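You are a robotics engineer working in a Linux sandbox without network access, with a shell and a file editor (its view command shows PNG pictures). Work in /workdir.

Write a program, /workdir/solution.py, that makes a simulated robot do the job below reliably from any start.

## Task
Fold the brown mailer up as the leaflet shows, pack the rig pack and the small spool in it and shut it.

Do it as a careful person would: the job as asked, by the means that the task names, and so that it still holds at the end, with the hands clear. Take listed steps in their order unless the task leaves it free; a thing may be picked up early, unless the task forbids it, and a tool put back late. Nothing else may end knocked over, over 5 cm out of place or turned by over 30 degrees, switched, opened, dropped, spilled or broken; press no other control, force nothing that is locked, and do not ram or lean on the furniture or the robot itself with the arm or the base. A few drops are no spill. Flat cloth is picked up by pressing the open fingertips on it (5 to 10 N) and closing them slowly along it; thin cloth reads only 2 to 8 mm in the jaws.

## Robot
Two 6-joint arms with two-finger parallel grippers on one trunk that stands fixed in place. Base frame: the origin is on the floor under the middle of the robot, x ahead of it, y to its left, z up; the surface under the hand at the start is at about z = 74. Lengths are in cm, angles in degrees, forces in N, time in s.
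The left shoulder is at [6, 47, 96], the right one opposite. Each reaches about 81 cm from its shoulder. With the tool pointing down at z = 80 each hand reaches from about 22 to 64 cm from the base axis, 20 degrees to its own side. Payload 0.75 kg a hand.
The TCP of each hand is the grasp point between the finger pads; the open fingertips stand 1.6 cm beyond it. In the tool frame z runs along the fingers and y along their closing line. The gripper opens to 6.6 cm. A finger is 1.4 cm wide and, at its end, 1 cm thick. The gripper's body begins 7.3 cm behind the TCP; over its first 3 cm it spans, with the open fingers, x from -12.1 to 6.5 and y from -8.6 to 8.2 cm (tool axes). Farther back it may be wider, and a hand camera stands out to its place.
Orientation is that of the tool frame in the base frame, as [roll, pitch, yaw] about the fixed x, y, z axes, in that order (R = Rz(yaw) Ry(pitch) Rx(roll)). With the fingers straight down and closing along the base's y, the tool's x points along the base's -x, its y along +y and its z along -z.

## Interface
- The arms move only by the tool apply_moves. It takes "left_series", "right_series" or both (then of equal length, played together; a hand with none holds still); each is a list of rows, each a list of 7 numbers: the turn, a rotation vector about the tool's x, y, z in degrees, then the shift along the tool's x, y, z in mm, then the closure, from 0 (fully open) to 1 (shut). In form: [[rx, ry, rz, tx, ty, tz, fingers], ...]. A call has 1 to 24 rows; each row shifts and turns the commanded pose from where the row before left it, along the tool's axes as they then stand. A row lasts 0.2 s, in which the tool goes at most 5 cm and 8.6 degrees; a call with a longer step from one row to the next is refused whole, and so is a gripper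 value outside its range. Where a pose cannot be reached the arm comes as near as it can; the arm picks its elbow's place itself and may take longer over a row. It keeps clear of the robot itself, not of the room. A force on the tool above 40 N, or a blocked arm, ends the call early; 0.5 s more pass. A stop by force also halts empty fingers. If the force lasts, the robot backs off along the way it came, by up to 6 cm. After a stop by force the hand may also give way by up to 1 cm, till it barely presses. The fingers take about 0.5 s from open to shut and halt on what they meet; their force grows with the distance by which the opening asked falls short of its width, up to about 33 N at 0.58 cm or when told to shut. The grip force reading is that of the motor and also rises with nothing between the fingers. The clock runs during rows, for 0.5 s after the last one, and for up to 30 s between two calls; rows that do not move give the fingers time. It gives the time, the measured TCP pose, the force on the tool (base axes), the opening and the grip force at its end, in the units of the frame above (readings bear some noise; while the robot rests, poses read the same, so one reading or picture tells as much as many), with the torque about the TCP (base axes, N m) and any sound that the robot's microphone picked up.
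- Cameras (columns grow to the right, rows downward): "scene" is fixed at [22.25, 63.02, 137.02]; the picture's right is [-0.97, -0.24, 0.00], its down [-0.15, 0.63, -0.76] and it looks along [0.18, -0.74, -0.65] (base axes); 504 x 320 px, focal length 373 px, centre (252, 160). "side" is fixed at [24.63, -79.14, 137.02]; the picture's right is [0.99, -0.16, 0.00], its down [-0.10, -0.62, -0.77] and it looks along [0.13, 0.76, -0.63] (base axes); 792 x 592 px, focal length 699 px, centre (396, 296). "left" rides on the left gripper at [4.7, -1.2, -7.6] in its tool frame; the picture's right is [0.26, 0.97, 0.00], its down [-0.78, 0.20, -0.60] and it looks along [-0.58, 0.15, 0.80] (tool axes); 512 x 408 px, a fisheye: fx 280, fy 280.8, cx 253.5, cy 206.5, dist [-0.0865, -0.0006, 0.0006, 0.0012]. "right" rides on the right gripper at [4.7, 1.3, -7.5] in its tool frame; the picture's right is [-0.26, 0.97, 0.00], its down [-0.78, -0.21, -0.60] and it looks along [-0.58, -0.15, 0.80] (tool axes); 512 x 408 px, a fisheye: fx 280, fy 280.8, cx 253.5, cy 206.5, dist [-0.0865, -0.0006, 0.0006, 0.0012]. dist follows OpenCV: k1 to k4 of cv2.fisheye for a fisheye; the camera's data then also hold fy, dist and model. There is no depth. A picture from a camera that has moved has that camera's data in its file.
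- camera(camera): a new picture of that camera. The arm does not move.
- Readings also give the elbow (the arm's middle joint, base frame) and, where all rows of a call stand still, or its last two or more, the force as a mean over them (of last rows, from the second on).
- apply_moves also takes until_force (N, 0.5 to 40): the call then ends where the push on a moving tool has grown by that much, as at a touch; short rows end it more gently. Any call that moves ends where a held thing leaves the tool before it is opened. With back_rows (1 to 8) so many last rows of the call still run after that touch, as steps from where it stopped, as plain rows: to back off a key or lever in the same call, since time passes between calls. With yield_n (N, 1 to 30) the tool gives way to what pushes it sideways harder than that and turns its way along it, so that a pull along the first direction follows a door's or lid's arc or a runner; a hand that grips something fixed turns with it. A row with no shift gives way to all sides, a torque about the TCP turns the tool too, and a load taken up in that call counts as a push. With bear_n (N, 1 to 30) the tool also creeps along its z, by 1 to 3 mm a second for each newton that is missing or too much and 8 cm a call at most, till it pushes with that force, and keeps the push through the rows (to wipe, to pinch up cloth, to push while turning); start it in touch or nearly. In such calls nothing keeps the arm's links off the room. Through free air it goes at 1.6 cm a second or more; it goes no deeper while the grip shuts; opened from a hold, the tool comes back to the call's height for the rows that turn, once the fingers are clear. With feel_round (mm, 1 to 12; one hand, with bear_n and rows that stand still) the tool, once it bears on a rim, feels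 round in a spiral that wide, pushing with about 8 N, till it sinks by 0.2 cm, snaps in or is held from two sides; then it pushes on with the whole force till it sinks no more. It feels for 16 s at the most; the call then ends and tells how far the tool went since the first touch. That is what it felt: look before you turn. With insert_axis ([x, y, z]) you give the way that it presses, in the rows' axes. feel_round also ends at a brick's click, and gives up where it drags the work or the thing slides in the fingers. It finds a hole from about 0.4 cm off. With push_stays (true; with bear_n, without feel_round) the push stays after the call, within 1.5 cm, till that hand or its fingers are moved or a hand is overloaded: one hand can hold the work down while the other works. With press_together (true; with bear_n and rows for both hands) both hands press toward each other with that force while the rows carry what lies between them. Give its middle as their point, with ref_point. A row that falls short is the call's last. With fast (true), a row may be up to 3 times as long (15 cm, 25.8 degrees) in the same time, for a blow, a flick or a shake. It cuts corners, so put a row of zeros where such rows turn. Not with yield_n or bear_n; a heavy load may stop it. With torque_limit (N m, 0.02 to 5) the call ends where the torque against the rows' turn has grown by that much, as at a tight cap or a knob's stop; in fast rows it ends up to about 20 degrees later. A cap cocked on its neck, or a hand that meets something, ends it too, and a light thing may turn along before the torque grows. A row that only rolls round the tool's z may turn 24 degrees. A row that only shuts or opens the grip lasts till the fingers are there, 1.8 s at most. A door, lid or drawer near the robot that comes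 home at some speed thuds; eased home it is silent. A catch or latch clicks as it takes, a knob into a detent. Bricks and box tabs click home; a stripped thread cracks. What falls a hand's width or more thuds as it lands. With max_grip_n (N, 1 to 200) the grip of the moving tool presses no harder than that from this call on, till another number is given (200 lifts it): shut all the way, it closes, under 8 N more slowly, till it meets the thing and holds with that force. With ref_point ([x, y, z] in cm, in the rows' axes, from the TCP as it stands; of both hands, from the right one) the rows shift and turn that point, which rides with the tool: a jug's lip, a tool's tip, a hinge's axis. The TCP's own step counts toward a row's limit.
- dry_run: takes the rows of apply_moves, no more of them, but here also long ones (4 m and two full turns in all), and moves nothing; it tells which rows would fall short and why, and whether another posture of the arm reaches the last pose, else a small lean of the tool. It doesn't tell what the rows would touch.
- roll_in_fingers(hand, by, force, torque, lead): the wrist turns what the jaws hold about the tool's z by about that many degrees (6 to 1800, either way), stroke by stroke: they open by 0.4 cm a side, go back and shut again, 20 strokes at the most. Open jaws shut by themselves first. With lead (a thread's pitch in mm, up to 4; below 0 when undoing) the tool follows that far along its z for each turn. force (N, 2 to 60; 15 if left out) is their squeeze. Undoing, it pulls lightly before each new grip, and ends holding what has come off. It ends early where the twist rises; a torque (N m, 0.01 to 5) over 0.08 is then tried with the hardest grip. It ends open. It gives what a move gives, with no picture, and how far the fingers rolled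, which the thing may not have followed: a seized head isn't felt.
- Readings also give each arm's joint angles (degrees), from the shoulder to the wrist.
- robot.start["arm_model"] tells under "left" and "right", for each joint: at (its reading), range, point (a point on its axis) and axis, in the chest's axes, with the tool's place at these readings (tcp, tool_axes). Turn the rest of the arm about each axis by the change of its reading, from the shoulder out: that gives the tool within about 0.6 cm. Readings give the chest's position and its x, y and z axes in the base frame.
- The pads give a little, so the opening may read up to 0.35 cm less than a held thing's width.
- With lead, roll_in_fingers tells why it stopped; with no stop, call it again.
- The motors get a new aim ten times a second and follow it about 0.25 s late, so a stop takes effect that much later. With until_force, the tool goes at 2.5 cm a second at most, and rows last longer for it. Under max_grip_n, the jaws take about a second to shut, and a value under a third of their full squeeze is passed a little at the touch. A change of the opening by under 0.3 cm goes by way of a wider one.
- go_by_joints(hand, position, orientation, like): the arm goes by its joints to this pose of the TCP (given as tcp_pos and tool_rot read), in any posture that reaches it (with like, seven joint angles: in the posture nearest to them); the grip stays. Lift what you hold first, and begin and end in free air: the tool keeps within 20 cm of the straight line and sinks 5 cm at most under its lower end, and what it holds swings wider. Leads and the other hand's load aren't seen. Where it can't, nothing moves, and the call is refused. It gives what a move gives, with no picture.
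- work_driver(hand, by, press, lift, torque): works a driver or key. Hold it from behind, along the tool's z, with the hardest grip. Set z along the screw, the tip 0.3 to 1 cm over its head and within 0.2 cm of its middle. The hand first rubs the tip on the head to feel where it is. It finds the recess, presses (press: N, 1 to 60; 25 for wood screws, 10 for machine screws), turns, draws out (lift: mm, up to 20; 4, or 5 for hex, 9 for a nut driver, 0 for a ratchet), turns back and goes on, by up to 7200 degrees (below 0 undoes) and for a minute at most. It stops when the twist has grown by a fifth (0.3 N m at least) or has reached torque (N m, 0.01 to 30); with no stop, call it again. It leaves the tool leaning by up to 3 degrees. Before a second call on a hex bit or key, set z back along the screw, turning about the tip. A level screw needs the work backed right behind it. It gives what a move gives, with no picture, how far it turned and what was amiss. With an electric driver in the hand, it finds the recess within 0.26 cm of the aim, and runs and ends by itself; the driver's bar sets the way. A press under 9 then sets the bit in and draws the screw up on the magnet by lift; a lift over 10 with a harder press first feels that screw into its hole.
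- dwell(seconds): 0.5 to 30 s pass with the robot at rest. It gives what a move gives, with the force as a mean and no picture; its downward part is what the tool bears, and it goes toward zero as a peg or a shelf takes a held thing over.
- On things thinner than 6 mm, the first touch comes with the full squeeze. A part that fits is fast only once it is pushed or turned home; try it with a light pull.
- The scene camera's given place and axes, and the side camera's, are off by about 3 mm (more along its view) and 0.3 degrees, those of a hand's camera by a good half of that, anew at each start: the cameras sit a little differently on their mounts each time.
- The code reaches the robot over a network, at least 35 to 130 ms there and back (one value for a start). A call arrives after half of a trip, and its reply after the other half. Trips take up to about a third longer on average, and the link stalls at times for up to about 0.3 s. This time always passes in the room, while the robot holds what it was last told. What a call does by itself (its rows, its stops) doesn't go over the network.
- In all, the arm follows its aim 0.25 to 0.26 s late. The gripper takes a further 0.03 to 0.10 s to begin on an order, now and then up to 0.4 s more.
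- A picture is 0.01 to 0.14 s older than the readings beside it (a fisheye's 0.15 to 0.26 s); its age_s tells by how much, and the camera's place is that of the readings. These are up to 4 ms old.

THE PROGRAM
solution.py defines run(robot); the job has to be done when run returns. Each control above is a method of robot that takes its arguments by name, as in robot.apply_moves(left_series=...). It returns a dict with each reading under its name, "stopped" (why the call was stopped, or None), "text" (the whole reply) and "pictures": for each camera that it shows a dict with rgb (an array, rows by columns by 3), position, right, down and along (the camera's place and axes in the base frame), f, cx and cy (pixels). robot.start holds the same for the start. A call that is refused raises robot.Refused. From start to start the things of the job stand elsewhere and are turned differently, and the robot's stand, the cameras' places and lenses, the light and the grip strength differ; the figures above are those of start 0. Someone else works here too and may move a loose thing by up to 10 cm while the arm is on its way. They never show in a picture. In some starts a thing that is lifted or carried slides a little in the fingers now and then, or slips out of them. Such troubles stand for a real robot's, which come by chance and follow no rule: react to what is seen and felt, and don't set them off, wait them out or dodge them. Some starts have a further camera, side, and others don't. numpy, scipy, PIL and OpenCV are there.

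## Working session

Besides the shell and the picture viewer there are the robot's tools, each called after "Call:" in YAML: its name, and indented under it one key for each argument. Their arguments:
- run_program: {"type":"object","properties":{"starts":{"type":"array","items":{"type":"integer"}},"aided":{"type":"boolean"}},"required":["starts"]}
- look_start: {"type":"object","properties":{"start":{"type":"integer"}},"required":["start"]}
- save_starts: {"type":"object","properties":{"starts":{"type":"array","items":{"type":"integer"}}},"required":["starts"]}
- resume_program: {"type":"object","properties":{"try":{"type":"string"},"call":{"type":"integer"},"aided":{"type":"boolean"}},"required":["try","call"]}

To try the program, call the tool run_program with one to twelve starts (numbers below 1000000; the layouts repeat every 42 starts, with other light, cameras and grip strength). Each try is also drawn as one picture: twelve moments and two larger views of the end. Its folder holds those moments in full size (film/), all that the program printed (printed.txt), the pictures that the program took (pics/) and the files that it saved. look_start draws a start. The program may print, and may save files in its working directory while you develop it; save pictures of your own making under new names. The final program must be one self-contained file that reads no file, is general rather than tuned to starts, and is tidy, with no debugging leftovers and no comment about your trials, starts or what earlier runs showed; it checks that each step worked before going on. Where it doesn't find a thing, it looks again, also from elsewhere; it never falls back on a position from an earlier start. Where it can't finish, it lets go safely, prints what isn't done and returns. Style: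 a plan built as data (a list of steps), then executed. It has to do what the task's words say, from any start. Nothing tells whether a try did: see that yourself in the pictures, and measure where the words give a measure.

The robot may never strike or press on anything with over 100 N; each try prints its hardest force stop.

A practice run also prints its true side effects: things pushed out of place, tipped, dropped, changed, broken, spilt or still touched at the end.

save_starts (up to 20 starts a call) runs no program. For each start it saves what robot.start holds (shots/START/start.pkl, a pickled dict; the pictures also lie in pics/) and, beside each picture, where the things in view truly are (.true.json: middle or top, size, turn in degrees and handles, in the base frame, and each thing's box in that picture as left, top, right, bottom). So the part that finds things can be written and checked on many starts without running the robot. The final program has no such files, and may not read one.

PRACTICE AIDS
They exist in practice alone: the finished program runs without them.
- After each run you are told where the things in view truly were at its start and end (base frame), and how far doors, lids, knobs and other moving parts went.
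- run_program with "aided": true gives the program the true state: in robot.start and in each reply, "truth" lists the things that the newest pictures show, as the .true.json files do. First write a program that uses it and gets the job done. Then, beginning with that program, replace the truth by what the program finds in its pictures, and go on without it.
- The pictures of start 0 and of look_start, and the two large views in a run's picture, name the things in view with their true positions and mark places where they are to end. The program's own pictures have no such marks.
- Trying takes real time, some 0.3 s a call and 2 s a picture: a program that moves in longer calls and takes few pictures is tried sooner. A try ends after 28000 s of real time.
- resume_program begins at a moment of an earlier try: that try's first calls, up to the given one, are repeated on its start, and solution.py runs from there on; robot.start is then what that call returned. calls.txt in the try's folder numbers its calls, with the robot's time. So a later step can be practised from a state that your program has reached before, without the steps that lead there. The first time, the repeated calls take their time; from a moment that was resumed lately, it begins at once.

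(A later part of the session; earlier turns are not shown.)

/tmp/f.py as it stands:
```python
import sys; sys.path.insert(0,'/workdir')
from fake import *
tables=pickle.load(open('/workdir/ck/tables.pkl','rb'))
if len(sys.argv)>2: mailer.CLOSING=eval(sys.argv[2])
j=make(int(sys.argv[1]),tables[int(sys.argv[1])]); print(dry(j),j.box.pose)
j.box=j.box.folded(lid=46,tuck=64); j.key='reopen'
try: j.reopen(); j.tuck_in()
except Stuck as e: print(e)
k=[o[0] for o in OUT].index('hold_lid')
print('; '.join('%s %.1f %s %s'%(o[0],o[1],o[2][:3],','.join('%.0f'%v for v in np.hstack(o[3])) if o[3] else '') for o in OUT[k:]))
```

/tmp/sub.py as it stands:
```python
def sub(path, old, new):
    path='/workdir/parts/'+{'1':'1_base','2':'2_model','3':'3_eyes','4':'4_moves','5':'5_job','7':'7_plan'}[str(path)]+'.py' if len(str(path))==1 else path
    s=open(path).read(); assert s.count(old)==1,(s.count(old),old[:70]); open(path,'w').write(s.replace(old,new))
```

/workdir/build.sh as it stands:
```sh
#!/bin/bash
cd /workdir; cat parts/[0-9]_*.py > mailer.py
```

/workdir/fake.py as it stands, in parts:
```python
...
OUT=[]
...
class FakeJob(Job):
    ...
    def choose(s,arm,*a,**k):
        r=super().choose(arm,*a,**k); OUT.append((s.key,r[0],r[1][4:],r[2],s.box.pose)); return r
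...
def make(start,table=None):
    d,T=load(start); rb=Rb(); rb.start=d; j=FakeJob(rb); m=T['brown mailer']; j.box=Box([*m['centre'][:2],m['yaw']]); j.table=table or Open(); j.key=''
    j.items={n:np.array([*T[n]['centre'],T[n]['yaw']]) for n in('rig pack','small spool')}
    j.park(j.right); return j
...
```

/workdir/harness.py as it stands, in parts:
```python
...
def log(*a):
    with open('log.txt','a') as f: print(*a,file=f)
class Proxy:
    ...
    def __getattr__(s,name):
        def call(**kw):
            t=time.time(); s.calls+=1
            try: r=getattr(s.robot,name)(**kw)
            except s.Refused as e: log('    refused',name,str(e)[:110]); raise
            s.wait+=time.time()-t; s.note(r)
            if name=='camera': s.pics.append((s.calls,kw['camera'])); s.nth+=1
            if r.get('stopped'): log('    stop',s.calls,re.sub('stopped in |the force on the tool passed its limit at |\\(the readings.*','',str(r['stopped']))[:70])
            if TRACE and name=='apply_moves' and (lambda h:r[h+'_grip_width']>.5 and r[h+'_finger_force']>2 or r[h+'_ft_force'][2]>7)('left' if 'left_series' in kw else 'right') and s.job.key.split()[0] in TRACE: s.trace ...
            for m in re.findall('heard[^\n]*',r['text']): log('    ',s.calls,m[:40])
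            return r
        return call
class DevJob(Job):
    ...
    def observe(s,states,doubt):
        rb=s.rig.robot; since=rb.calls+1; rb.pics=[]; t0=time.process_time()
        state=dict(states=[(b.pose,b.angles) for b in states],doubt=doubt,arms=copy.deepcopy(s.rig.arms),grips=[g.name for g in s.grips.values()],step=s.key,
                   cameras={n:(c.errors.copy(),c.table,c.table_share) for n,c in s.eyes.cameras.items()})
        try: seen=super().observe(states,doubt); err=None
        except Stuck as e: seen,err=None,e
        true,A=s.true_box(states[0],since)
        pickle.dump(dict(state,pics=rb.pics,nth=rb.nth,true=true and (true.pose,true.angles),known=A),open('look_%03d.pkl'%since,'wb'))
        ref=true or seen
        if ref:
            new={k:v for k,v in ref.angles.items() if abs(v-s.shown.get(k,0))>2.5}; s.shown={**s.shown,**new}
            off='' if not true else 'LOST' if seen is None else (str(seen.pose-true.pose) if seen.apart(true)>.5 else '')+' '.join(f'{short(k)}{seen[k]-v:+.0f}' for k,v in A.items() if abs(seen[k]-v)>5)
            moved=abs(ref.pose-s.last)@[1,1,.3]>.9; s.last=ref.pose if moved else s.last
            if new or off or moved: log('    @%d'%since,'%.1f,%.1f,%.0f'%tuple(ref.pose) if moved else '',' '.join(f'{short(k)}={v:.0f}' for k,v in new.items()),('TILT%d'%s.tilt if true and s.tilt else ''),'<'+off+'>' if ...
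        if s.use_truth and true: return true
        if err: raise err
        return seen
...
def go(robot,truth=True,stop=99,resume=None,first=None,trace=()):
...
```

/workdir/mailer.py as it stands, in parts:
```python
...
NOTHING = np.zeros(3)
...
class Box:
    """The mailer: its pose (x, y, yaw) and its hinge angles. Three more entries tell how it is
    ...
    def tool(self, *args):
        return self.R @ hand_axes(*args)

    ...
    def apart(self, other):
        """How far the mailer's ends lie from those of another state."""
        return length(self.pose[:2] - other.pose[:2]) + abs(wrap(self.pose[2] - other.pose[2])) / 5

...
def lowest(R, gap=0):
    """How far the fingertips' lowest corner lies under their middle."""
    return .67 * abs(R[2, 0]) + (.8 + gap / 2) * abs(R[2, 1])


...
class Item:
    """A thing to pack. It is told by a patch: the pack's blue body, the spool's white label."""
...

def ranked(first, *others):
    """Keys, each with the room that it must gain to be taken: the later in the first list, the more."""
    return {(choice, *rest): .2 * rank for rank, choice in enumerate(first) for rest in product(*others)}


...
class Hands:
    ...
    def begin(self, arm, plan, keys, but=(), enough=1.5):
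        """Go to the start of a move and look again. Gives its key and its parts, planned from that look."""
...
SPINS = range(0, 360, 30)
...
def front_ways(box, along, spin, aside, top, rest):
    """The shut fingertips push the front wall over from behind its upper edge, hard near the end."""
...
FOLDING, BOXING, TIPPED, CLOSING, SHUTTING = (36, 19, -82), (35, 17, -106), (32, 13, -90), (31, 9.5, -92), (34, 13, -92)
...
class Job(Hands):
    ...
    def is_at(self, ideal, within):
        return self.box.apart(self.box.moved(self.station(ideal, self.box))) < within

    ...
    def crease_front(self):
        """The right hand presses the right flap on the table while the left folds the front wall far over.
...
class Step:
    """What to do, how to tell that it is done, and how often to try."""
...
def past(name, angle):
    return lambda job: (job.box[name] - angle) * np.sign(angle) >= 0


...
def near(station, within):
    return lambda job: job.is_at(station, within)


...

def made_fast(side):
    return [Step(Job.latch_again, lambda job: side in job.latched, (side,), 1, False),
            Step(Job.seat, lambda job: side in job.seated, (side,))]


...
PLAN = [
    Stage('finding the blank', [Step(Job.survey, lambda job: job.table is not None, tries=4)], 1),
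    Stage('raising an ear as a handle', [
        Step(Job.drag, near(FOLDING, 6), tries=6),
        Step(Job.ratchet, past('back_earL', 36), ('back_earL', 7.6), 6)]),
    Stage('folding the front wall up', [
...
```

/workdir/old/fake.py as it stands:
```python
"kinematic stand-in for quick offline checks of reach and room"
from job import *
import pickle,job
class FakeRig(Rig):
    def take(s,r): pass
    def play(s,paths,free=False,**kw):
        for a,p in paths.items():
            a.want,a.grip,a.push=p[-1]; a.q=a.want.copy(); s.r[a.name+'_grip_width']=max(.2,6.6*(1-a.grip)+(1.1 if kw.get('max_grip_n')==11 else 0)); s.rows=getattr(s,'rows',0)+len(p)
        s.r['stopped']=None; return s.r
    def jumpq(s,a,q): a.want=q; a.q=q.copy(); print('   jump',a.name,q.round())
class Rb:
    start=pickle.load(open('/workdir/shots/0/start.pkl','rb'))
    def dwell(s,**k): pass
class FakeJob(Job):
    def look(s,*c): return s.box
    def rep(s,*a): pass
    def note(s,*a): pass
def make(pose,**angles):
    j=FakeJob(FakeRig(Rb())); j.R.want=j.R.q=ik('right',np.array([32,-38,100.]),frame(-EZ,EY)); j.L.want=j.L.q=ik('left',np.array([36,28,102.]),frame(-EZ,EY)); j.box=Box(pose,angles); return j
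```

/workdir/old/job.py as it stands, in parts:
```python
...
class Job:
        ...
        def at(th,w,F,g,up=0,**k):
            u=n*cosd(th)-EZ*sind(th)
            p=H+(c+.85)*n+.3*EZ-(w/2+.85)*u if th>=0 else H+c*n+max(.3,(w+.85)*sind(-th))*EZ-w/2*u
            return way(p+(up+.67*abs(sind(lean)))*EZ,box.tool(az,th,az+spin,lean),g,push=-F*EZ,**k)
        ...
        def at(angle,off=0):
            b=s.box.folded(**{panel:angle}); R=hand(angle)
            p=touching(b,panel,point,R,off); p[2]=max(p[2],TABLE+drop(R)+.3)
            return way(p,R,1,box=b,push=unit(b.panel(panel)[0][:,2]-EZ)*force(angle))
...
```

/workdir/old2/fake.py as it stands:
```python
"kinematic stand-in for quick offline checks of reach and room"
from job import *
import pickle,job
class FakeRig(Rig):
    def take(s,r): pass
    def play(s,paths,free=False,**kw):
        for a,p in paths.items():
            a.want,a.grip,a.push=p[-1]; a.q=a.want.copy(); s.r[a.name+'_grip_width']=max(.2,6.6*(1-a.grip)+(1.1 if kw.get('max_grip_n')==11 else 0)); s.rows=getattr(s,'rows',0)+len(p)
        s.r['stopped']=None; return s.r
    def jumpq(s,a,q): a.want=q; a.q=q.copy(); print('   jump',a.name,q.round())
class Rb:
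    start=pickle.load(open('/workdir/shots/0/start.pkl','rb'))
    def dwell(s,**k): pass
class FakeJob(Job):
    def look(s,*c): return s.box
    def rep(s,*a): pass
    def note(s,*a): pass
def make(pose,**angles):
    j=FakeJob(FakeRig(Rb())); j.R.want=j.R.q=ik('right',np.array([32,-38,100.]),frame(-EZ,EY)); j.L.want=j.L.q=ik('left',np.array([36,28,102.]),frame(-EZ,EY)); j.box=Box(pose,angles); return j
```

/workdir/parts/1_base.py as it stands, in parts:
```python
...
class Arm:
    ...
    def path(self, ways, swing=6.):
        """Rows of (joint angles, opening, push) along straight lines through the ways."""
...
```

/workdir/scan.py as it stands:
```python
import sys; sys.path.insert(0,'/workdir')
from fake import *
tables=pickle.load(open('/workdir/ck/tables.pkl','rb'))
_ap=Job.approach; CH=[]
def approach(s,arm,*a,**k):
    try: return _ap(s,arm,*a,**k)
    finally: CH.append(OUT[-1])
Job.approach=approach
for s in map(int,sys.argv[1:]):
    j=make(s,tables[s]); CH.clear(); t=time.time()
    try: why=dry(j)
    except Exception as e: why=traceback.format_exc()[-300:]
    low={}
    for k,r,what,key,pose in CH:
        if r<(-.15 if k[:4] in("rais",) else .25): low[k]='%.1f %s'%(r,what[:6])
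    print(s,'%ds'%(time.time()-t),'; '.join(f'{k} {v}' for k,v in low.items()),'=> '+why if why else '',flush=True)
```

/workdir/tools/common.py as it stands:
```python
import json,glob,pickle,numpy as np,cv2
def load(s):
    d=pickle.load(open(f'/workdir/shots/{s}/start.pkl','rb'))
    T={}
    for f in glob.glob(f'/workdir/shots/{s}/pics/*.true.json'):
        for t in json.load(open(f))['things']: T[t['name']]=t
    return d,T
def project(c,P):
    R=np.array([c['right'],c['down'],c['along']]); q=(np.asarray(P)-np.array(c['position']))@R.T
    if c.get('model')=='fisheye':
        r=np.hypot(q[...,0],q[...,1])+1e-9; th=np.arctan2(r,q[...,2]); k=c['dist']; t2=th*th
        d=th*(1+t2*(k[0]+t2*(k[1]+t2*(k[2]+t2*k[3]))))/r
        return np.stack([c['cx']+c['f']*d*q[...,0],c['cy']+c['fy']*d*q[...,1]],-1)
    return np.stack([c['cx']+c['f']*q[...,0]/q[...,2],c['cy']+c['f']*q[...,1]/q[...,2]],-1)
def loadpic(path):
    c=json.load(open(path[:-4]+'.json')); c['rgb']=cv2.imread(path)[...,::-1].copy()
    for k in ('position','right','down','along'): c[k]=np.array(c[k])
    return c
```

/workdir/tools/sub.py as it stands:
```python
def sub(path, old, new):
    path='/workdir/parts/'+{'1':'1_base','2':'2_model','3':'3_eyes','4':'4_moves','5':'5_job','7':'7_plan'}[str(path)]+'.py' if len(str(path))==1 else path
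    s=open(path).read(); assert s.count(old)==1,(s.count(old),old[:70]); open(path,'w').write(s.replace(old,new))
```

```bash
cd /workdir && sed -n 1,400p parts/3_eyes.py
```

```text
# ---------------------------------------------------------------- seeing

COARSE = 4      # pixels to a cell of the coarse picture


def edge_samples(step=.6):
    """Points along the panels' edges: panel, place, direction, and the hinge that lies there."""
    samples = []
    for index, (name, points) in enumerate(OUTLINES.items()):
        near = [hinge for hinge, (parent, _, _) in HINGES.items() if name in (hinge, parent)]
        for a, b in zip(points, np.roll(points, -1, 0)):
            n = int(length(b - a) / step)
            for p in a + (b - a) * (np.arange(n)[:, None] + .5) / max(n, 1):
                in_notch = abs(p[0]) < 1.3 and p[1] < -10.9
                in_tab = abs(p[0]) > 20.9 and abs(p[1]) < 1.2
                hinges = [h for h in near if abs((p - HINGES[h][1]) @ HINGES[h][2]) < .01]
                if n > 1 and not in_notch and not in_tab:
                    samples.append((index, [*p, 0], [*unit(b - a), 0], PANELS.index((hinges or ['base'])[0])))
    return map(np.array, zip(*samples))


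def turns_with(panel, hinge):
    return panel == hinge or panel != 'base' and turns_with(HINGES[panel][0], hinge)


EDGE_PANEL, EDGE_POINT, EDGE_WAY, EDGE_HINGE = edge_samples()
TURNS_WITH = {hinge: np.array([turns_with(panel, hinge) for panel in PANELS]) for hinge in HINGES}


def robot_balls(arm):
    """Balls (x, y, z, radius) that cover an arm."""
    p, R = arm.pose(arm.q)
    finger = [(0, side * (arm.width / 2 + y), z, radius) for side in (-1, 1) for y, z, radius in
              ((.2, -.3, .6), (.4, -1.2, .9), (.6, -2.4, 1.3), (.9, -3.8, 1.8), (1.2, -5.6, 2.4), (1.3, -8, 2.6))]
    body = [(0, y, -10.5, 2.8) for y in (-6.5, -3.2, 0, 3.2, 6.5)] + [(0, 0, z, 4.2) for z in (-14, -18, -22)]
    balls = np.array(finger + body + [(5, 0, -10.5, 2.8), (-9.5, 0, -12.5, 3.6), (-5, 0, -14, 3)])
    _, points, _ = chain(arm.name, arm.q)
    links = np.vstack([forearm_points(arm, arm.q), np.linspace(points[1], points[2], 8)])
    return np.vstack([np.c_[balls[:, :3] @ R.T + p, balls[:, 3]], np.c_[links, np.full(len(links), 5.)]])


class Camera:
    """A camera's lens, the errors of its given place, and the table's colour as it sees it."""
    DOUBT = np.array([.4, .4, .4, .3, .3, .3])

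    def __init__(self, picture, arm=None):
        self.arm, self.errors = arm, arm.errors if arm else np.zeros(6)
        self.centre = np.array([picture['cx'], picture['cy']])
        self.focal = np.array([picture['f'], picture.get('fy', picture['f'])])
        self.bend = picture['dist'] if picture.get('model') == 'fisheye' else None
        self.table, self.table_share = np.array([105, 112, 115], np.float32), 20
        self.height, self.width = picture['rgb'].shape[:2]
        cells = np.stack(np.meshgrid(np.arange(self.width // COARSE), np.arange(self.height // COARSE)), -1)
        self.rays = self.rays_at(cells * COARSE + (COARSE - 1) / 2).astype(np.float32)

    def radius(self, angle):
        if self.bend is None:
            return np.tan(np.minimum(angle, 1.4))
        return angle * np.polyval([*self.bend[::-1], 1], angle**2)

    def pixels(self, points):
        off = length(points[..., :2]) + 1e-9
        radius = self.radius(np.minimum(np.arctan2(off, points[..., 2]), 1.7))
        return self.centre + self.focal * points[..., :2] * (radius / off)[..., None]

    def rays_at(self, pixels):
        flat, angles = (pixels - self.centre) / self.focal, np.linspace(0, 1.4, 400)
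        angle = np.interp(length(flat), self.radius(angles), angles)[..., None]
        return np.concatenate([unit(flat) * np.sin(angle), np.cos(angle)], -1)


@dataclass
class Place:
    """Where a camera is. Its errors are reckoned as a shift and a turn about the pivot."""
    position: np.ndarray
    axes: np.ndarray
    pivot: np.ndarray

    def carried(self, R, shift):
        return Place(R @ self.position + shift, R @ self.axes, R @ self.pivot + shift)

    def off(self, offset):
        R = turn(offset[3:])
        return self.carried(R, self.pivot - R @ self.pivot + offset[:3])

    def offset_to(self, other):
        R = other.axes @ self.axes.T
        return np.r_[other.position + R @ (self.pivot - self.position) - self.pivot, turn_of(R)]


class View:
    """One picture, sorted into card, background and robot."""

    def __init__(self, picture, camera, arms):
        self.camera, self.q = camera, camera.arm and camera.arm.q
        self.given = Place(np.array(picture['position']), np.array([picture[k] for k in ('right', 'down', 'along')]).T,
                           np.array(picture['position']))
        self.place = self.reckoned(camera.errors)
        self.rgb = cv2.GaussianBlur(picture['rgb'].astype(np.float32), (0, 0), .8)
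        balls = np.vstack([robot_balls(arm) for arm in arms])
        toward = balls[:, :3] - self.place.position
        nearness = np.sqrt(np.maximum(length(toward)**2 - balls[:, 3]**2, 1))
        ahead = length(toward) > balls[:, 3] + .5
        self.hidden = (self.rays() @ (toward / nearness[:, None])[ahead].T.astype(np.float32) > 1).any(-1)
        self.coarse = cv2.resize(self.rgb, self.hidden.shape[::-1], interpolation=cv2.INTER_AREA)
        self.note_table()
        self.brown, self.light = self.tones(self.rgb)
        brown, light = self.tones(self.coarse)
        self.evidence = np.where(brown > .07, 1, -(light > -.55).astype(np.float32)) * ~self.hidden

    def reckoned(self, errors):
        """The camera's place, if these are the errors of its arm or mount."""
        arm = self.camera.arm
        if not arm:
            return replace(self.given.off(errors), pivot=np.array([36, 14, TABLE]))
        (p0, R0), (p1, R1) = arm.pose(self.q, np.zeros(12)), arm.pose(self.q, errors)
        R = R1 @ R0.T
        return replace(self.given.carried(R, p1 - R @ p0 + R1 @ errors[9:]), pivot=p1)

    def rays(self):
        return self.camera.rays @ self.place.axes.T.astype(np.float32)

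    def landing(self, rays, z=TABLE):
        return self.place.position + rays * ((z - self.place.position[2]) / np.minimum(rays[..., 2:], -1e-3))

    def pixels(self, points):
        return self.camera.pixels((points - self.place.position) @ self.place.axes)

    def coarse_at(self, image, points, outside=0):
        cells = (self.pixels(points) - (COARSE - 1) / 2) / COARSE
        return ndimage.map_coordinates(image, [cells[..., 1], cells[..., 0]], order=1, cval=outside)

    def note_table(self):
        """The table is the coolest grey of which there is much."""
        x, y, _ = np.moveaxis(self.landing(self.rays()), -1, 0)
        colours = self.coarse[(abs(x - 42) < 17) & (abs(y - 8) < 32) & ~self.hidden]
        if len(colours) < 50:
            colours = self.coarse.reshape(-1, 3)
        colours = colours[colours.sum(1) >= .5 * np.percentile(colours.sum(1), 70)]
        warmth = (colours[:, 0] - colours[:, 2]) / (colours.sum(1) + 1)
        table = colours[(abs(warmth - np.percentile(warmth, 15)) < .03) & (abs(warmth + .025) < .075)]
        if len(table) > self.camera.table_share:
            self.camera.table, self.camera.table_share = np.median(table, 0), len(table)

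    def tones(self, rgb):
        """Brownness and log brightness, both 0 on the table."""
        rgb = rgb / self.camera.table
        total = rgb.sum(-1)
        return (rgb[..., 0] - rgb[..., 2]) / (total + .15), np.log(total / 3 + .03)

    def edges(self, box, reach):
        """Look for the mailer's visible edges within reach of where they should be."""
        R, shift = box.frames
        folded = np.array([name == 'base' or abs(box[name]) > 25 for name in PANELS])[EDGE_HINGE]
        panel, flat, flat_way = EDGE_PANEL[folded], EDGE_POINT[folded], EDGE_WAY[folded]
        place = lambda vectors: np.einsum('nij,nj->ni', R[panel], vectors)
        way, eye = place(flat_way), self.place.position
        out = unit(np.cross(way, place(flat) + shift[panel] - eye))
        out *= np.sign((out * np.cross(way, R[panel, :, 2])).sum(1))[:, None]
        flat = flat + EZ * CARD / 2 * np.sign((out * R[panel, :, 2]).sum(1))[:, None]
        points = place(flat) + shift[panel]

        eye_flat = np.einsum('pi,pij->pj', eye - shift, R)[:, None]
        covered, backed = False, False
        for off in (-.15, .3):
            seen = (points + off * out - shift[:, None]) @ R
            part = eye_flat[..., 2] / (eye_flat[..., 2] - seen[..., 2] + 1e-9)
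            hit = (part > 0) & (beyond(eye_flat + part[..., None] * (seen - eye_flat)) < .05)
            hit[panel, np.arange(len(panel))] = False
            covered, backed = covered | (hit & (part < 1) & (abs(seen[..., 2]) > .2)).any(0), hit.any(0)
        clear = self.coarse_at(self.hidden.astype(np.float32), points, 1) < .3
        keep = clear & ~covered & (length(np.cross(way, unit(points - eye))) > .25)
        panel, flat, points, way, out, backed = (a[keep] for a in (panel, flat, points, way, out, backed))

        pixel = self.pixels(points)
        along, across = ((self.pixels(points + .05 * v) - pixel) / .05 for v in (way, out))
        across -= unit(along) * (across * unit(along)).sum(1)[:, None]
        scale = length(across)
        span = np.maximum(reach, 2.5 / scale)
        steps = np.arange(-23, 24) * np.maximum(span / 20, .5 / scale)[:, None]
        spots = pixel[:, None] + steps[..., None] * across[:, None] + np.array([-.2, 0, .2])[:, None, None, None] * along[:, None]
        brown, light = (ndimage.map_coordinates(image, [spots[..., 1], spots[..., 0]], order=1, cval=none).mean(0)
                        for image, none in ((self.brown, 0), (self.light, -3)))
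        steps, inner, outer = steps[:, 3:-3], np.s_[:, :-6], np.s_[:, 6:]
        rim = (brown[inner] - brown[outer]) / .06 * (light[outer] > -.6) * (brown[outer] < .09)
        fold = np.minimum(abs(light[inner] - light[outer]) / .1, 4) * (np.minimum(brown[inner], brown[outer]) > .04)
        strength = np.where(backed[:, None], fold, rim) * (abs(steps) <= span[:, None])
        best = (strength * (1 - .4 * (steps / span[:, None])**2)).argmax(1)[:, None]
        peak = np.take_along_axis(strength, best, 1)
        weight = np.maximum(strength - .6 * peak, 0) * (abs(np.arange(41) - best) <= 5) + 1e-9
        miss = (weight * steps).sum(1) / weight.sum(1)
        dark = (light[:, 17:30].min(1) < -.6) & (brown[:, 17:30].min(1) < .03)
        normal = unit(np.cross(way, points + miss[:, None] * out - eye)) @ self.place.axes
        spread = np.hypot(.6 / scale, np.where(backed, .12, .05))
        return Edges(panel, flat, normal, spread, miss, peak[:, 0] > 1, backed, dark)


@dataclass
class Edges:
    panel: np.ndarray
    flat: np.ndarray        # the sample's place in the flat blank
    normal: np.ndarray      # of the plane through the camera in which the edge was found
    spread: np.ndarray
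    miss: np.ndarray
    found: np.ndarray
    backed: np.ndarray      # there is card behind it
    dark: np.ndarray        # too dark to tell

    def tally(self):
        """Points for the edges that are where they should be, and the count of those that are and aren't."""
        right = self.found & (abs(self.miss) < 2.2 * self.spread)
        wrong = ~right & ~self.dark
        rim = ~self.backed
        return np.array([np.where(rim, right - 1. * wrong, .6 * right - .3 * wrong).sum(),
                         (right & rim).sum(), (wrong & rim).sum()])


@dataclass
class Fit:
    box: Box
    places: list
    spread: np.ndarray
    score: float
    right: int
    wrong: int

    @property
    def good(self):
        return self.right > 25 and self.right > 1.5 * self.wrong


POSE = ['x', 'y', 'yaw']


def changed(box, names, change):
    change = dict(zip(names, change))
    return Box(box.pose + [change.pop(name, 0) for name in POSE],
               {**box.angles, **{name: box[name] + by for name, by in change.items()}})


def slopes(box, names, panel, points):
    """How points of the mailer move with each of the named quantities."""
    out, local = [], (points - box.origin) @ box.R
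    for name in names:
        if name in HINGES:
            parent, at, (dx, dy) = HINGES[name]
            axis = np.radians(box.panel(parent)[0] @ [dy, -dx, 0])
            out.append(np.cross(axis, points - box.on(parent, *at)) * TURNS_WITH[name][panel, None])
        else:
            near = changed(box, [name], [.01])
            out.append((local @ near.R.T + near.origin - points) / .01)
    return np.reshape(out, (len(names), len(points), 3))


def fit(box, views, doubt, view_doubts, reaches):
    """Bring the mailer's edges onto those in the views. The doubts tell what may change, and how far."""
    names, places = list(doubt), [view.place for view in views]
    prior = 1 / np.concatenate([list(doubt.values()), *view_doubts])**2
    x, now = np.zeros(len(prior)), box
    blocks = [slice(len(names) + 6 * i, len(names) + 6 * i + 6) for i in range(len(views))]
    for reach in reaches:
        found = [view.edges(now, reach) for view in views]
        for _ in range(3):
            information, pull, (R, shift) = np.diag(prior), -prior * x, now.frames
            for view, edges, block in zip(views, found, blocks):
                points = np.einsum('nij,nj->ni', R[edges.panel], edges.flat) + shift[edges.panel]
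                normal = edges.normal @ view.place.axes.T
                miss = (normal * (points - view.place.position)).sum(1)
                J = np.zeros((len(miss), len(x)))
                J[:, :len(names)] = (slopes(now, names, edges.panel, points) * normal).sum(-1).T
                J[:, block] = -np.c_[normal, np.radians(np.cross(points - view.place.pivot, normal))]
                spread = np.maximum(edges.spread, reach / 7)
                weight = .3 * edges.found / spread**2 / (1 + (miss / spread / 1.8)**2)
                information, pull = information + J.T * weight @ J, pull - J.T @ (weight * miss)
            x += np.linalg.solve(information, pull)
            now = changed(box, names, x)
            for view, place, block in zip(views, places, blocks):
                view.place = place.off(x[block])
    tally = sum(view.edges(now, .45).tally() for view in views)
    result = Fit(now, [view.place for view in views], np.linalg.inv(information), tally[0] - prior @ x**2 / 2, *tally[1:])
    for view, place in zip(views, places):
        view.place = place
    return result


def search(box, views, span, swing, count=3):
    """The poses near the given one at which the mailer best covers brown and only brown."""
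    flat = Box((0, 0, 0), box.angles)
    R, shift = flat.frames
    inward = np.cross(EZ, EDGE_WAY)
    inside, around = ((np.einsum('nij,nj->ni', R[EDGE_PANEL], EDGE_POINT + off * inward) + shift[EDGE_PANEL])[::5]
                      for off in (1, -2))
    around = around[(around[:, 2] < TABLE + .5) & (np.array([flat.distance(p[None]) for p in around]) > 1.5)]
    points, sign = np.vstack([inside, around]), np.r_[np.ones(len(inside)), -np.ones(len(around))]
    points = points - TABLE * EZ
    reach, layers = span + 29, np.arange(int(points[:, 2].max()) + 2)
    steps = np.arange(-reach, reach + 1)
    grid = np.stack(np.meshgrid(box.pose[0] + steps, box.pose[1] + steps, TABLE + layers, indexing='ij'), -1)
    evidence = np.lib.stride_tricks.sliding_window_view(sum(view.coarse_at(view.evidence, grid) for view in views),
                                                        (2 * span + 1,) * 2, (0, 1))
    yaws = box.pose[2] + np.arange(-swing, swing + .1, 4)
    cells = [np.rint(points @ turn(EZ * yaw).T + [29, 29, 0]).astype(int) for yaw in yaws]
    scores = np.array([np.tensordot(sign, evidence[tuple(cell.T)], 1) for cell in cells])
    peaks = np.argwhere(scores == ndimage.maximum_filter(scores, 7))
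    best = sorted(peaks, key=lambda i: -scores[tuple(i)])[:count]
    return [box.moved([box.pose[0] + x - span, box.pose[1] + y - span, yaws[yaw]]) for yaw, x, y in best]


class Eyes:
    """The cameras, their calibration on the flat blank, and the looks at the mailer."""

    def __init__(self, rig):
        self.rig, self.shots = rig, []
        self.cameras = {name: Camera(picture, rig.arms.get(name)) for name, picture in rig.robot.start['pictures'].items()}
        self.fixed = [name for name in self.cameras if name not in rig.arms]

    def view(self, name, picture=None):
        return View(picture or self.rig.picture(name), self.cameras[name], self.rig.arms.values())

    def forget(self):
        self.shots.clear()
        for camera in self.cameras.values():
            camera.errors[:] = 0

    @staticmethod
    def settle(views):
        for view in views:
            view.place = view.reckoned(view.camera.errors)

    @staticmethod
    def find_blank(views):
        doubts = [[1.5, 1.5, 1, 4, 4, 4] if view.camera.arm else [.5, .5, .5, .3, .3, .3] for view in views]
        fits = [fit(box, views, dict(x=3, y=3, yaw=6), doubts, (3, 2, 1.2, .7, .4))
                for box in search(Box((38, 15, -90)), views, 21, 180)]
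        return max(fits, key=lambda found: found.score)

    def sight(self, view, blank):
        """Note where the flat blank says that this view's camera is."""
        fits, reckoned = [], view.place
        for seen in [blank] + (search(blank, [view], 6, 12, 1) if view.camera.arm else []):
            R = blank.R @ seen.R.T
            view.place = reckoned.carried(R, blank.origin - R @ seen.origin)
            doubt = [3, 3, 3, 8, 8, 8] if view.camera.arm else [2, 2, .5, .4, .4, 2]
            fits.append(fit(blank, [view], {}, [doubt], (2.5, 1.8, 1.2, .7, .4, .3)))
        best = max(fits, key=lambda found: found.score)
        view.place = best.places[0] if best.good else reckoned
        if best.good:
            self.shots.append((view, best.places[0].carried(blank.R.T, -blank.R.T @ blank.origin), best.spread))
        return best.good

    def calibrate(self, blank, cameras):
        """Fit the cameras' and arms' errors to the sightings; with several cameras also the blank's pose."""
        errors = [camera.errors for camera in cameras]
        doubt = np.concatenate([[3, 3, 5] if len(cameras) > 1 else [1e-3] * 3] + [(c.arm or c).DOUBT for c in cameras])
        ends = np.cumsum([3] + [len(e) for e in errors])
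        shots = [(view, seen, cameras.index(view.camera), np.linalg.inv(np.linalg.cholesky(
            spread + np.diag([.1] * 3 + [.3] * 3 if view.camera.arm else [.03] * 6)**2)))
            for view, seen, spread in self.shots if view.camera in cameras]

        def misses(x):
            box, parts = Box(blank.pose + x[:3]), np.split(x, ends)[1:]
            return np.concatenate([weight @ view.reckoned(parts[i]).offset_to(seen.carried(box.R, box.origin))
                                   for view, seen, i, weight in shots] + [x / doubt])
        x = least_squares(misses, np.concatenate([NOTHING] + errors), loss='soft_l1', f_scale=2, x_scale=doubt, ftol=1e-4).x
        for own, part in zip(errors, np.split(x, ends)[1:]):
            own[:] = part
        return Box(blank.pose + x[:3])

    @staticmethod
    def best_of(states, views, doubt):
        """The state that fits best. The first one is the expected one and gets a head start."""
        doubts = [[.2, .2, .2, .5, .5, .5] if view.camera.arm else [.15] * 6 for view in views]
        first = fit(states[0], views, doubt, doubts, (1.6, 1, .6, .4))
        first.score += 4
        others = [fit(state.moved(first.box.pose if first.good else state.pose), views, doubt, doubts, (1, .6, .4))
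                  for state in states[1:]]
        return max([first] + others, key=lambda found: found.score)

    def track(self, states, views, doubt):
        """The same; if that leaves many edges unexplained, the mailer is also sought farther off."""
        fits = [self.best_of(states, views, doubt)]
        if fits[0].right < 3 * fits[0].wrong + 20:
            fits += [self.best_of([state.moved(guess.pose) for state in states], views, {**doubt, 'x': 2, 'y': 2, 'yaw': 5})
                     for guess in search(states[0], views, 13, 40)]
        return max(fits, key=lambda found: found.score)


class Table:
    """What stands on the table: the boards, which are low, and the leaflet, which leans away."""
    CORNER, CELL, CELLS = np.array([10., -50]), .5, (160, 220)

    def __init__(self, views, blank):
        cells = np.moveaxis(np.indices(self.CELLS), 0, -1) * self.CELL + self.CORNER
        points = np.dstack([cells, np.full(self.CELLS, TABLE)])
        bare, wood = np.zeros(self.CELLS), np.zeros(self.CELLS)
        for view in views:
            eye = view.place.position
            past_stand = eye[0] + (cells[..., 0] - eye[0]) * (eye[2] - 84) / (eye[2] - TABLE) > 19
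            steep = -unit(points - eye)[..., 2]
            weight = (view.coarse_at(view.hidden.astype(np.float32), points, 1) < .1) * past_stand * steep**2 * (steep > .3)
```

```bash
cd /workdir && cat > /tmp/e.py <<'E'
from sub import sub
sub(3,"""        x = least_squares(misses, np.concatenate([NOTHING] + errors), loss='soft_l1', f_scale=2, x_scale=doubt, ftol=1e-4).x
""","""        x = np.concatenate([NOTHING] + errors)
        for loss in ('soft_l1', 'cauchy'):
            x = least_squares(misses, x, loss=loss, f_scale=2, x_scale=doubt, ftol=1e-4).x
""")
sub(3,"False, .16, -3.3), Item('small spool', 5.4, True, .08, 3.9)","False, .16, -3.5), Item('small spool', 5.4, True, .08, 2.8)")
sub(5,"(31, 9.5, -92), (34, 13, -92)","(31, 9.5, -92), (33, 12.5, -90)")
sub(5,'''def front_ways(box, along, spin, aside, top, rest):''','''def front_ways(box, along, under, spin, aside, top, rest):''')
sub(5,'''np.interp(angle, (40, 80), (4, 10))''','''np.interp(angle, (40, 80), (under, 10))''')
sub(5,'''product(SPINS, (0, 15)), 6, 88,
                  front_earL=-14''','''ranked((19, 14, 9, 4), SPINS, (0, 15)), 6, 88,
                  front_earL=-14''')
sub(5,"front_ways(self.box, -3.5, spin, 0, 97, 82)","front_ways(self.box, -3.5, 4, spin, 0, 97, 82)")
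sub(5,"self.attempt, self.pressed = 0, False","self.round, self.attempt, self.pressed = 0, 0, False")
sub(7,"""        Step(Job.carry, near(FOLDING, 3)),
        Step(Job.ratchet, past('front', 26), ('front', 3), 7),
        Step(Job.crease_front, past('front', 78))], 4),""","""        Step(Job.carry, near(FOLDING, 3)),
        Step(Job.ratchet, lambda job: job.box['front'] > (32 if job.round else 25), ('front', 3), 4, False),
        Step(Job.crease_front, past('front', 78), tries=1)], 6),""")
sub(7,"for _ in range(stage.rounds):","for job.round in range(stage.rounds):")
E
PYTHONPATH=tools python /tmp/e.py && ./build.sh && cat solution.py && export OMP_NUM_THREADS=1 && python - <<'E'
import sys; sys.path.insert(0,'/workdir')
from fake import *
tables=pickle.load(open('/workdir/ck/tables.pkl','rb'))
for x in (36,37,38,39.5):
    OUT.clear(); j=make(21,tables[21]); j.box=Box((x,18.3,-82),dict(front=26,back_earL=44)); j.crease_front()
    print(x,'; '.join('%s %.1f %s %s'%(o[0],o[1],o[2][:3],','.join('%.0f'%v for v in np.hstack(o[3])) if o[3] else '') for o in OUT))
E
python /tmp/f.py 7 2>&1 | tail -3
```

```text
import sys; sys.path.insert(0,'/workdir')
from harness import *
def run(robot):
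    for st in PLAN: st.rounds=min(st.rounds,2)
    go(robot,trace=['hold_lid','hold_tuck','reopen','tuck_in','press_lid'])
36  0.9 joi 12,35,180;  0.7 sta 4,0,0
37  0.9 joi 12,35,180;  0.7 sta 4,0,0
38  0.9 joi 12,35,180;  1.0 oth 4,30,15
39.5  0.9 joi 12,45,270;  1.2 joi 9,180,15
    self.go(arm, *[Way(*self.grips[arm].pose(state), push=-bearing * EZ) for state in self.box.toward(*states)],
                        ~~~~~~~~~~^^^^^
KeyError: <mailer.Arm object at 0x7f18b626b4d0>
```

```bash
cd /workdir && export OMP_NUM_THREADS=1 && python - <<'E'
import sys; sys.path.insert(0,'/workdir')
from fake import *
tables=pickle.load(open('/workdir/ck/tables.pkl','rb'))
for x in (37,38.3,39.5,41):
    OUT.clear(); j=make(21,tables[21]); j.box=Box((x,18.3,-82),dict(front=26,back_earL=44))
    def plan(x, tilt, spin):
        R = j.box.tool(0, tilt, spin); p = j.box.at(x, 2.5, CARD + lowest(R))
        return [[Way(p + 6 * EZ, R, 0), Way(p + .8 * EZ), Way(p, push=-18 * EZ, rows=3)]]
    j.begin(j.right, plan, ranked((11.5, 13, 15, 17.5, 19.7), (45, 35, 52), (0, 180, 270)), enough=.9)
    for u in (4,9,14,19): j.choose(j.left,lambda *key: front_ways(j.box, 6.8, *key, 157, 88),list(product((u,),range(0,360,15),(0,15,25))),['front'],1.2)
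    print(x,'; '.join('%.1f %s %s'%(o[1],o[2][:3],','.join('%.0f'%v for v in np.hstack(o[3])) if o[3] else '') for o in OUT))
E
```

```text
37 0.9 joi 12,35,180; 0.6 sta 4,345,0; 0.1 oth 9,180,0; -0.2 sta 14,180,0; -1.1 sta 19,180,0
38.3 0.9 joi 12,35,180; 1.2 joi 4,165,15; 0.9 sta 9,180,15; 0.1 oth 14,180,0; -0.0 sta 19,180,0
39.5 0.9 joi 12,45,270; 1.2 joi 4,165,15; 1.2 joi 9,165,15; 1.0 sta 14,210,15; 0.4 oth 19,180,0
41 0.9 joi 15,35,180; 1.2 joi 4,165,0; 1.2 joi 9,165,0; 1.2 joi 14,165,0; 1.2 joi 19,165,0
```

```bash
cd /workdir && cat > /tmp/e.py <<'E'
from sub import sub
sub(4,'''def ranked(first, *others):''','''def ranked(first, *others, cost=.2):''')
sub(4,'''.2 * rank for''','''cost * rank for''')
sub(5,"ranked((19, 14, 9, 4), SPINS, (0, 15)), 6, 88,","ranked((19, 14, 9, 4), SPINS, (0, 15), cost=.45), 6, 88,")
sub(7,"lambda job: job.box['front'] > (32 if job.round else 25), ('front', 3), 4, False),","front_is_up, ('front', 3), 4, False),")
sub(7,'''def made_fast''','''def front_is_up(job):
    """High enough to be pushed over. Each stroke slides the blank away, which leaves the hand room to get in lower."""
    return job.box['front'] > (21 if not job.is_at(FOLDING, 4) else 32 if job.round else 27)


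def made_fast''')
sub('harness.py',"        if s.use_truth and true: return true\n","""        if s.use_truth=='rescue' and true:
            if seen is None or seen.apart(true)>1.5 or max(abs(seen[k]-v) for k,v in A.items() if k[:3] not in('top','inn'))>16: log('    RESCUE'); return true
        elif s.use_truth and true: return true
""")
sub('harness.py',"'heard[^\\n]*',r['text']): log('    ',s.calls,m[:40])","'heard[^\\n]*',r['text']): log('    ',m[7:30])")
sub('harness.py',"re.sub('stopped in |","re.sub('the held thing |; the commanded.*|stopped in |")
E
PYTHONPATH=tools python /tmp/e.py && ./build.sh && cat > solution.py <<'E'
import sys; sys.path.insert(0,'/workdir')
from harness import *
def run(robot):
    for st in PLAN: st.rounds=min(st.rounds,3)
    PLAN[-1].rounds=2
    go(robot,truth='rescue',trace=['clasp_lid','fold_wing','reopen','tuck_in','press_lid'])
E
export OMP_NUM_THREADS=1; python scan.py 21 5 2>&1 | cut -c1-400
```

```text
21 13s  
5 16s  
```

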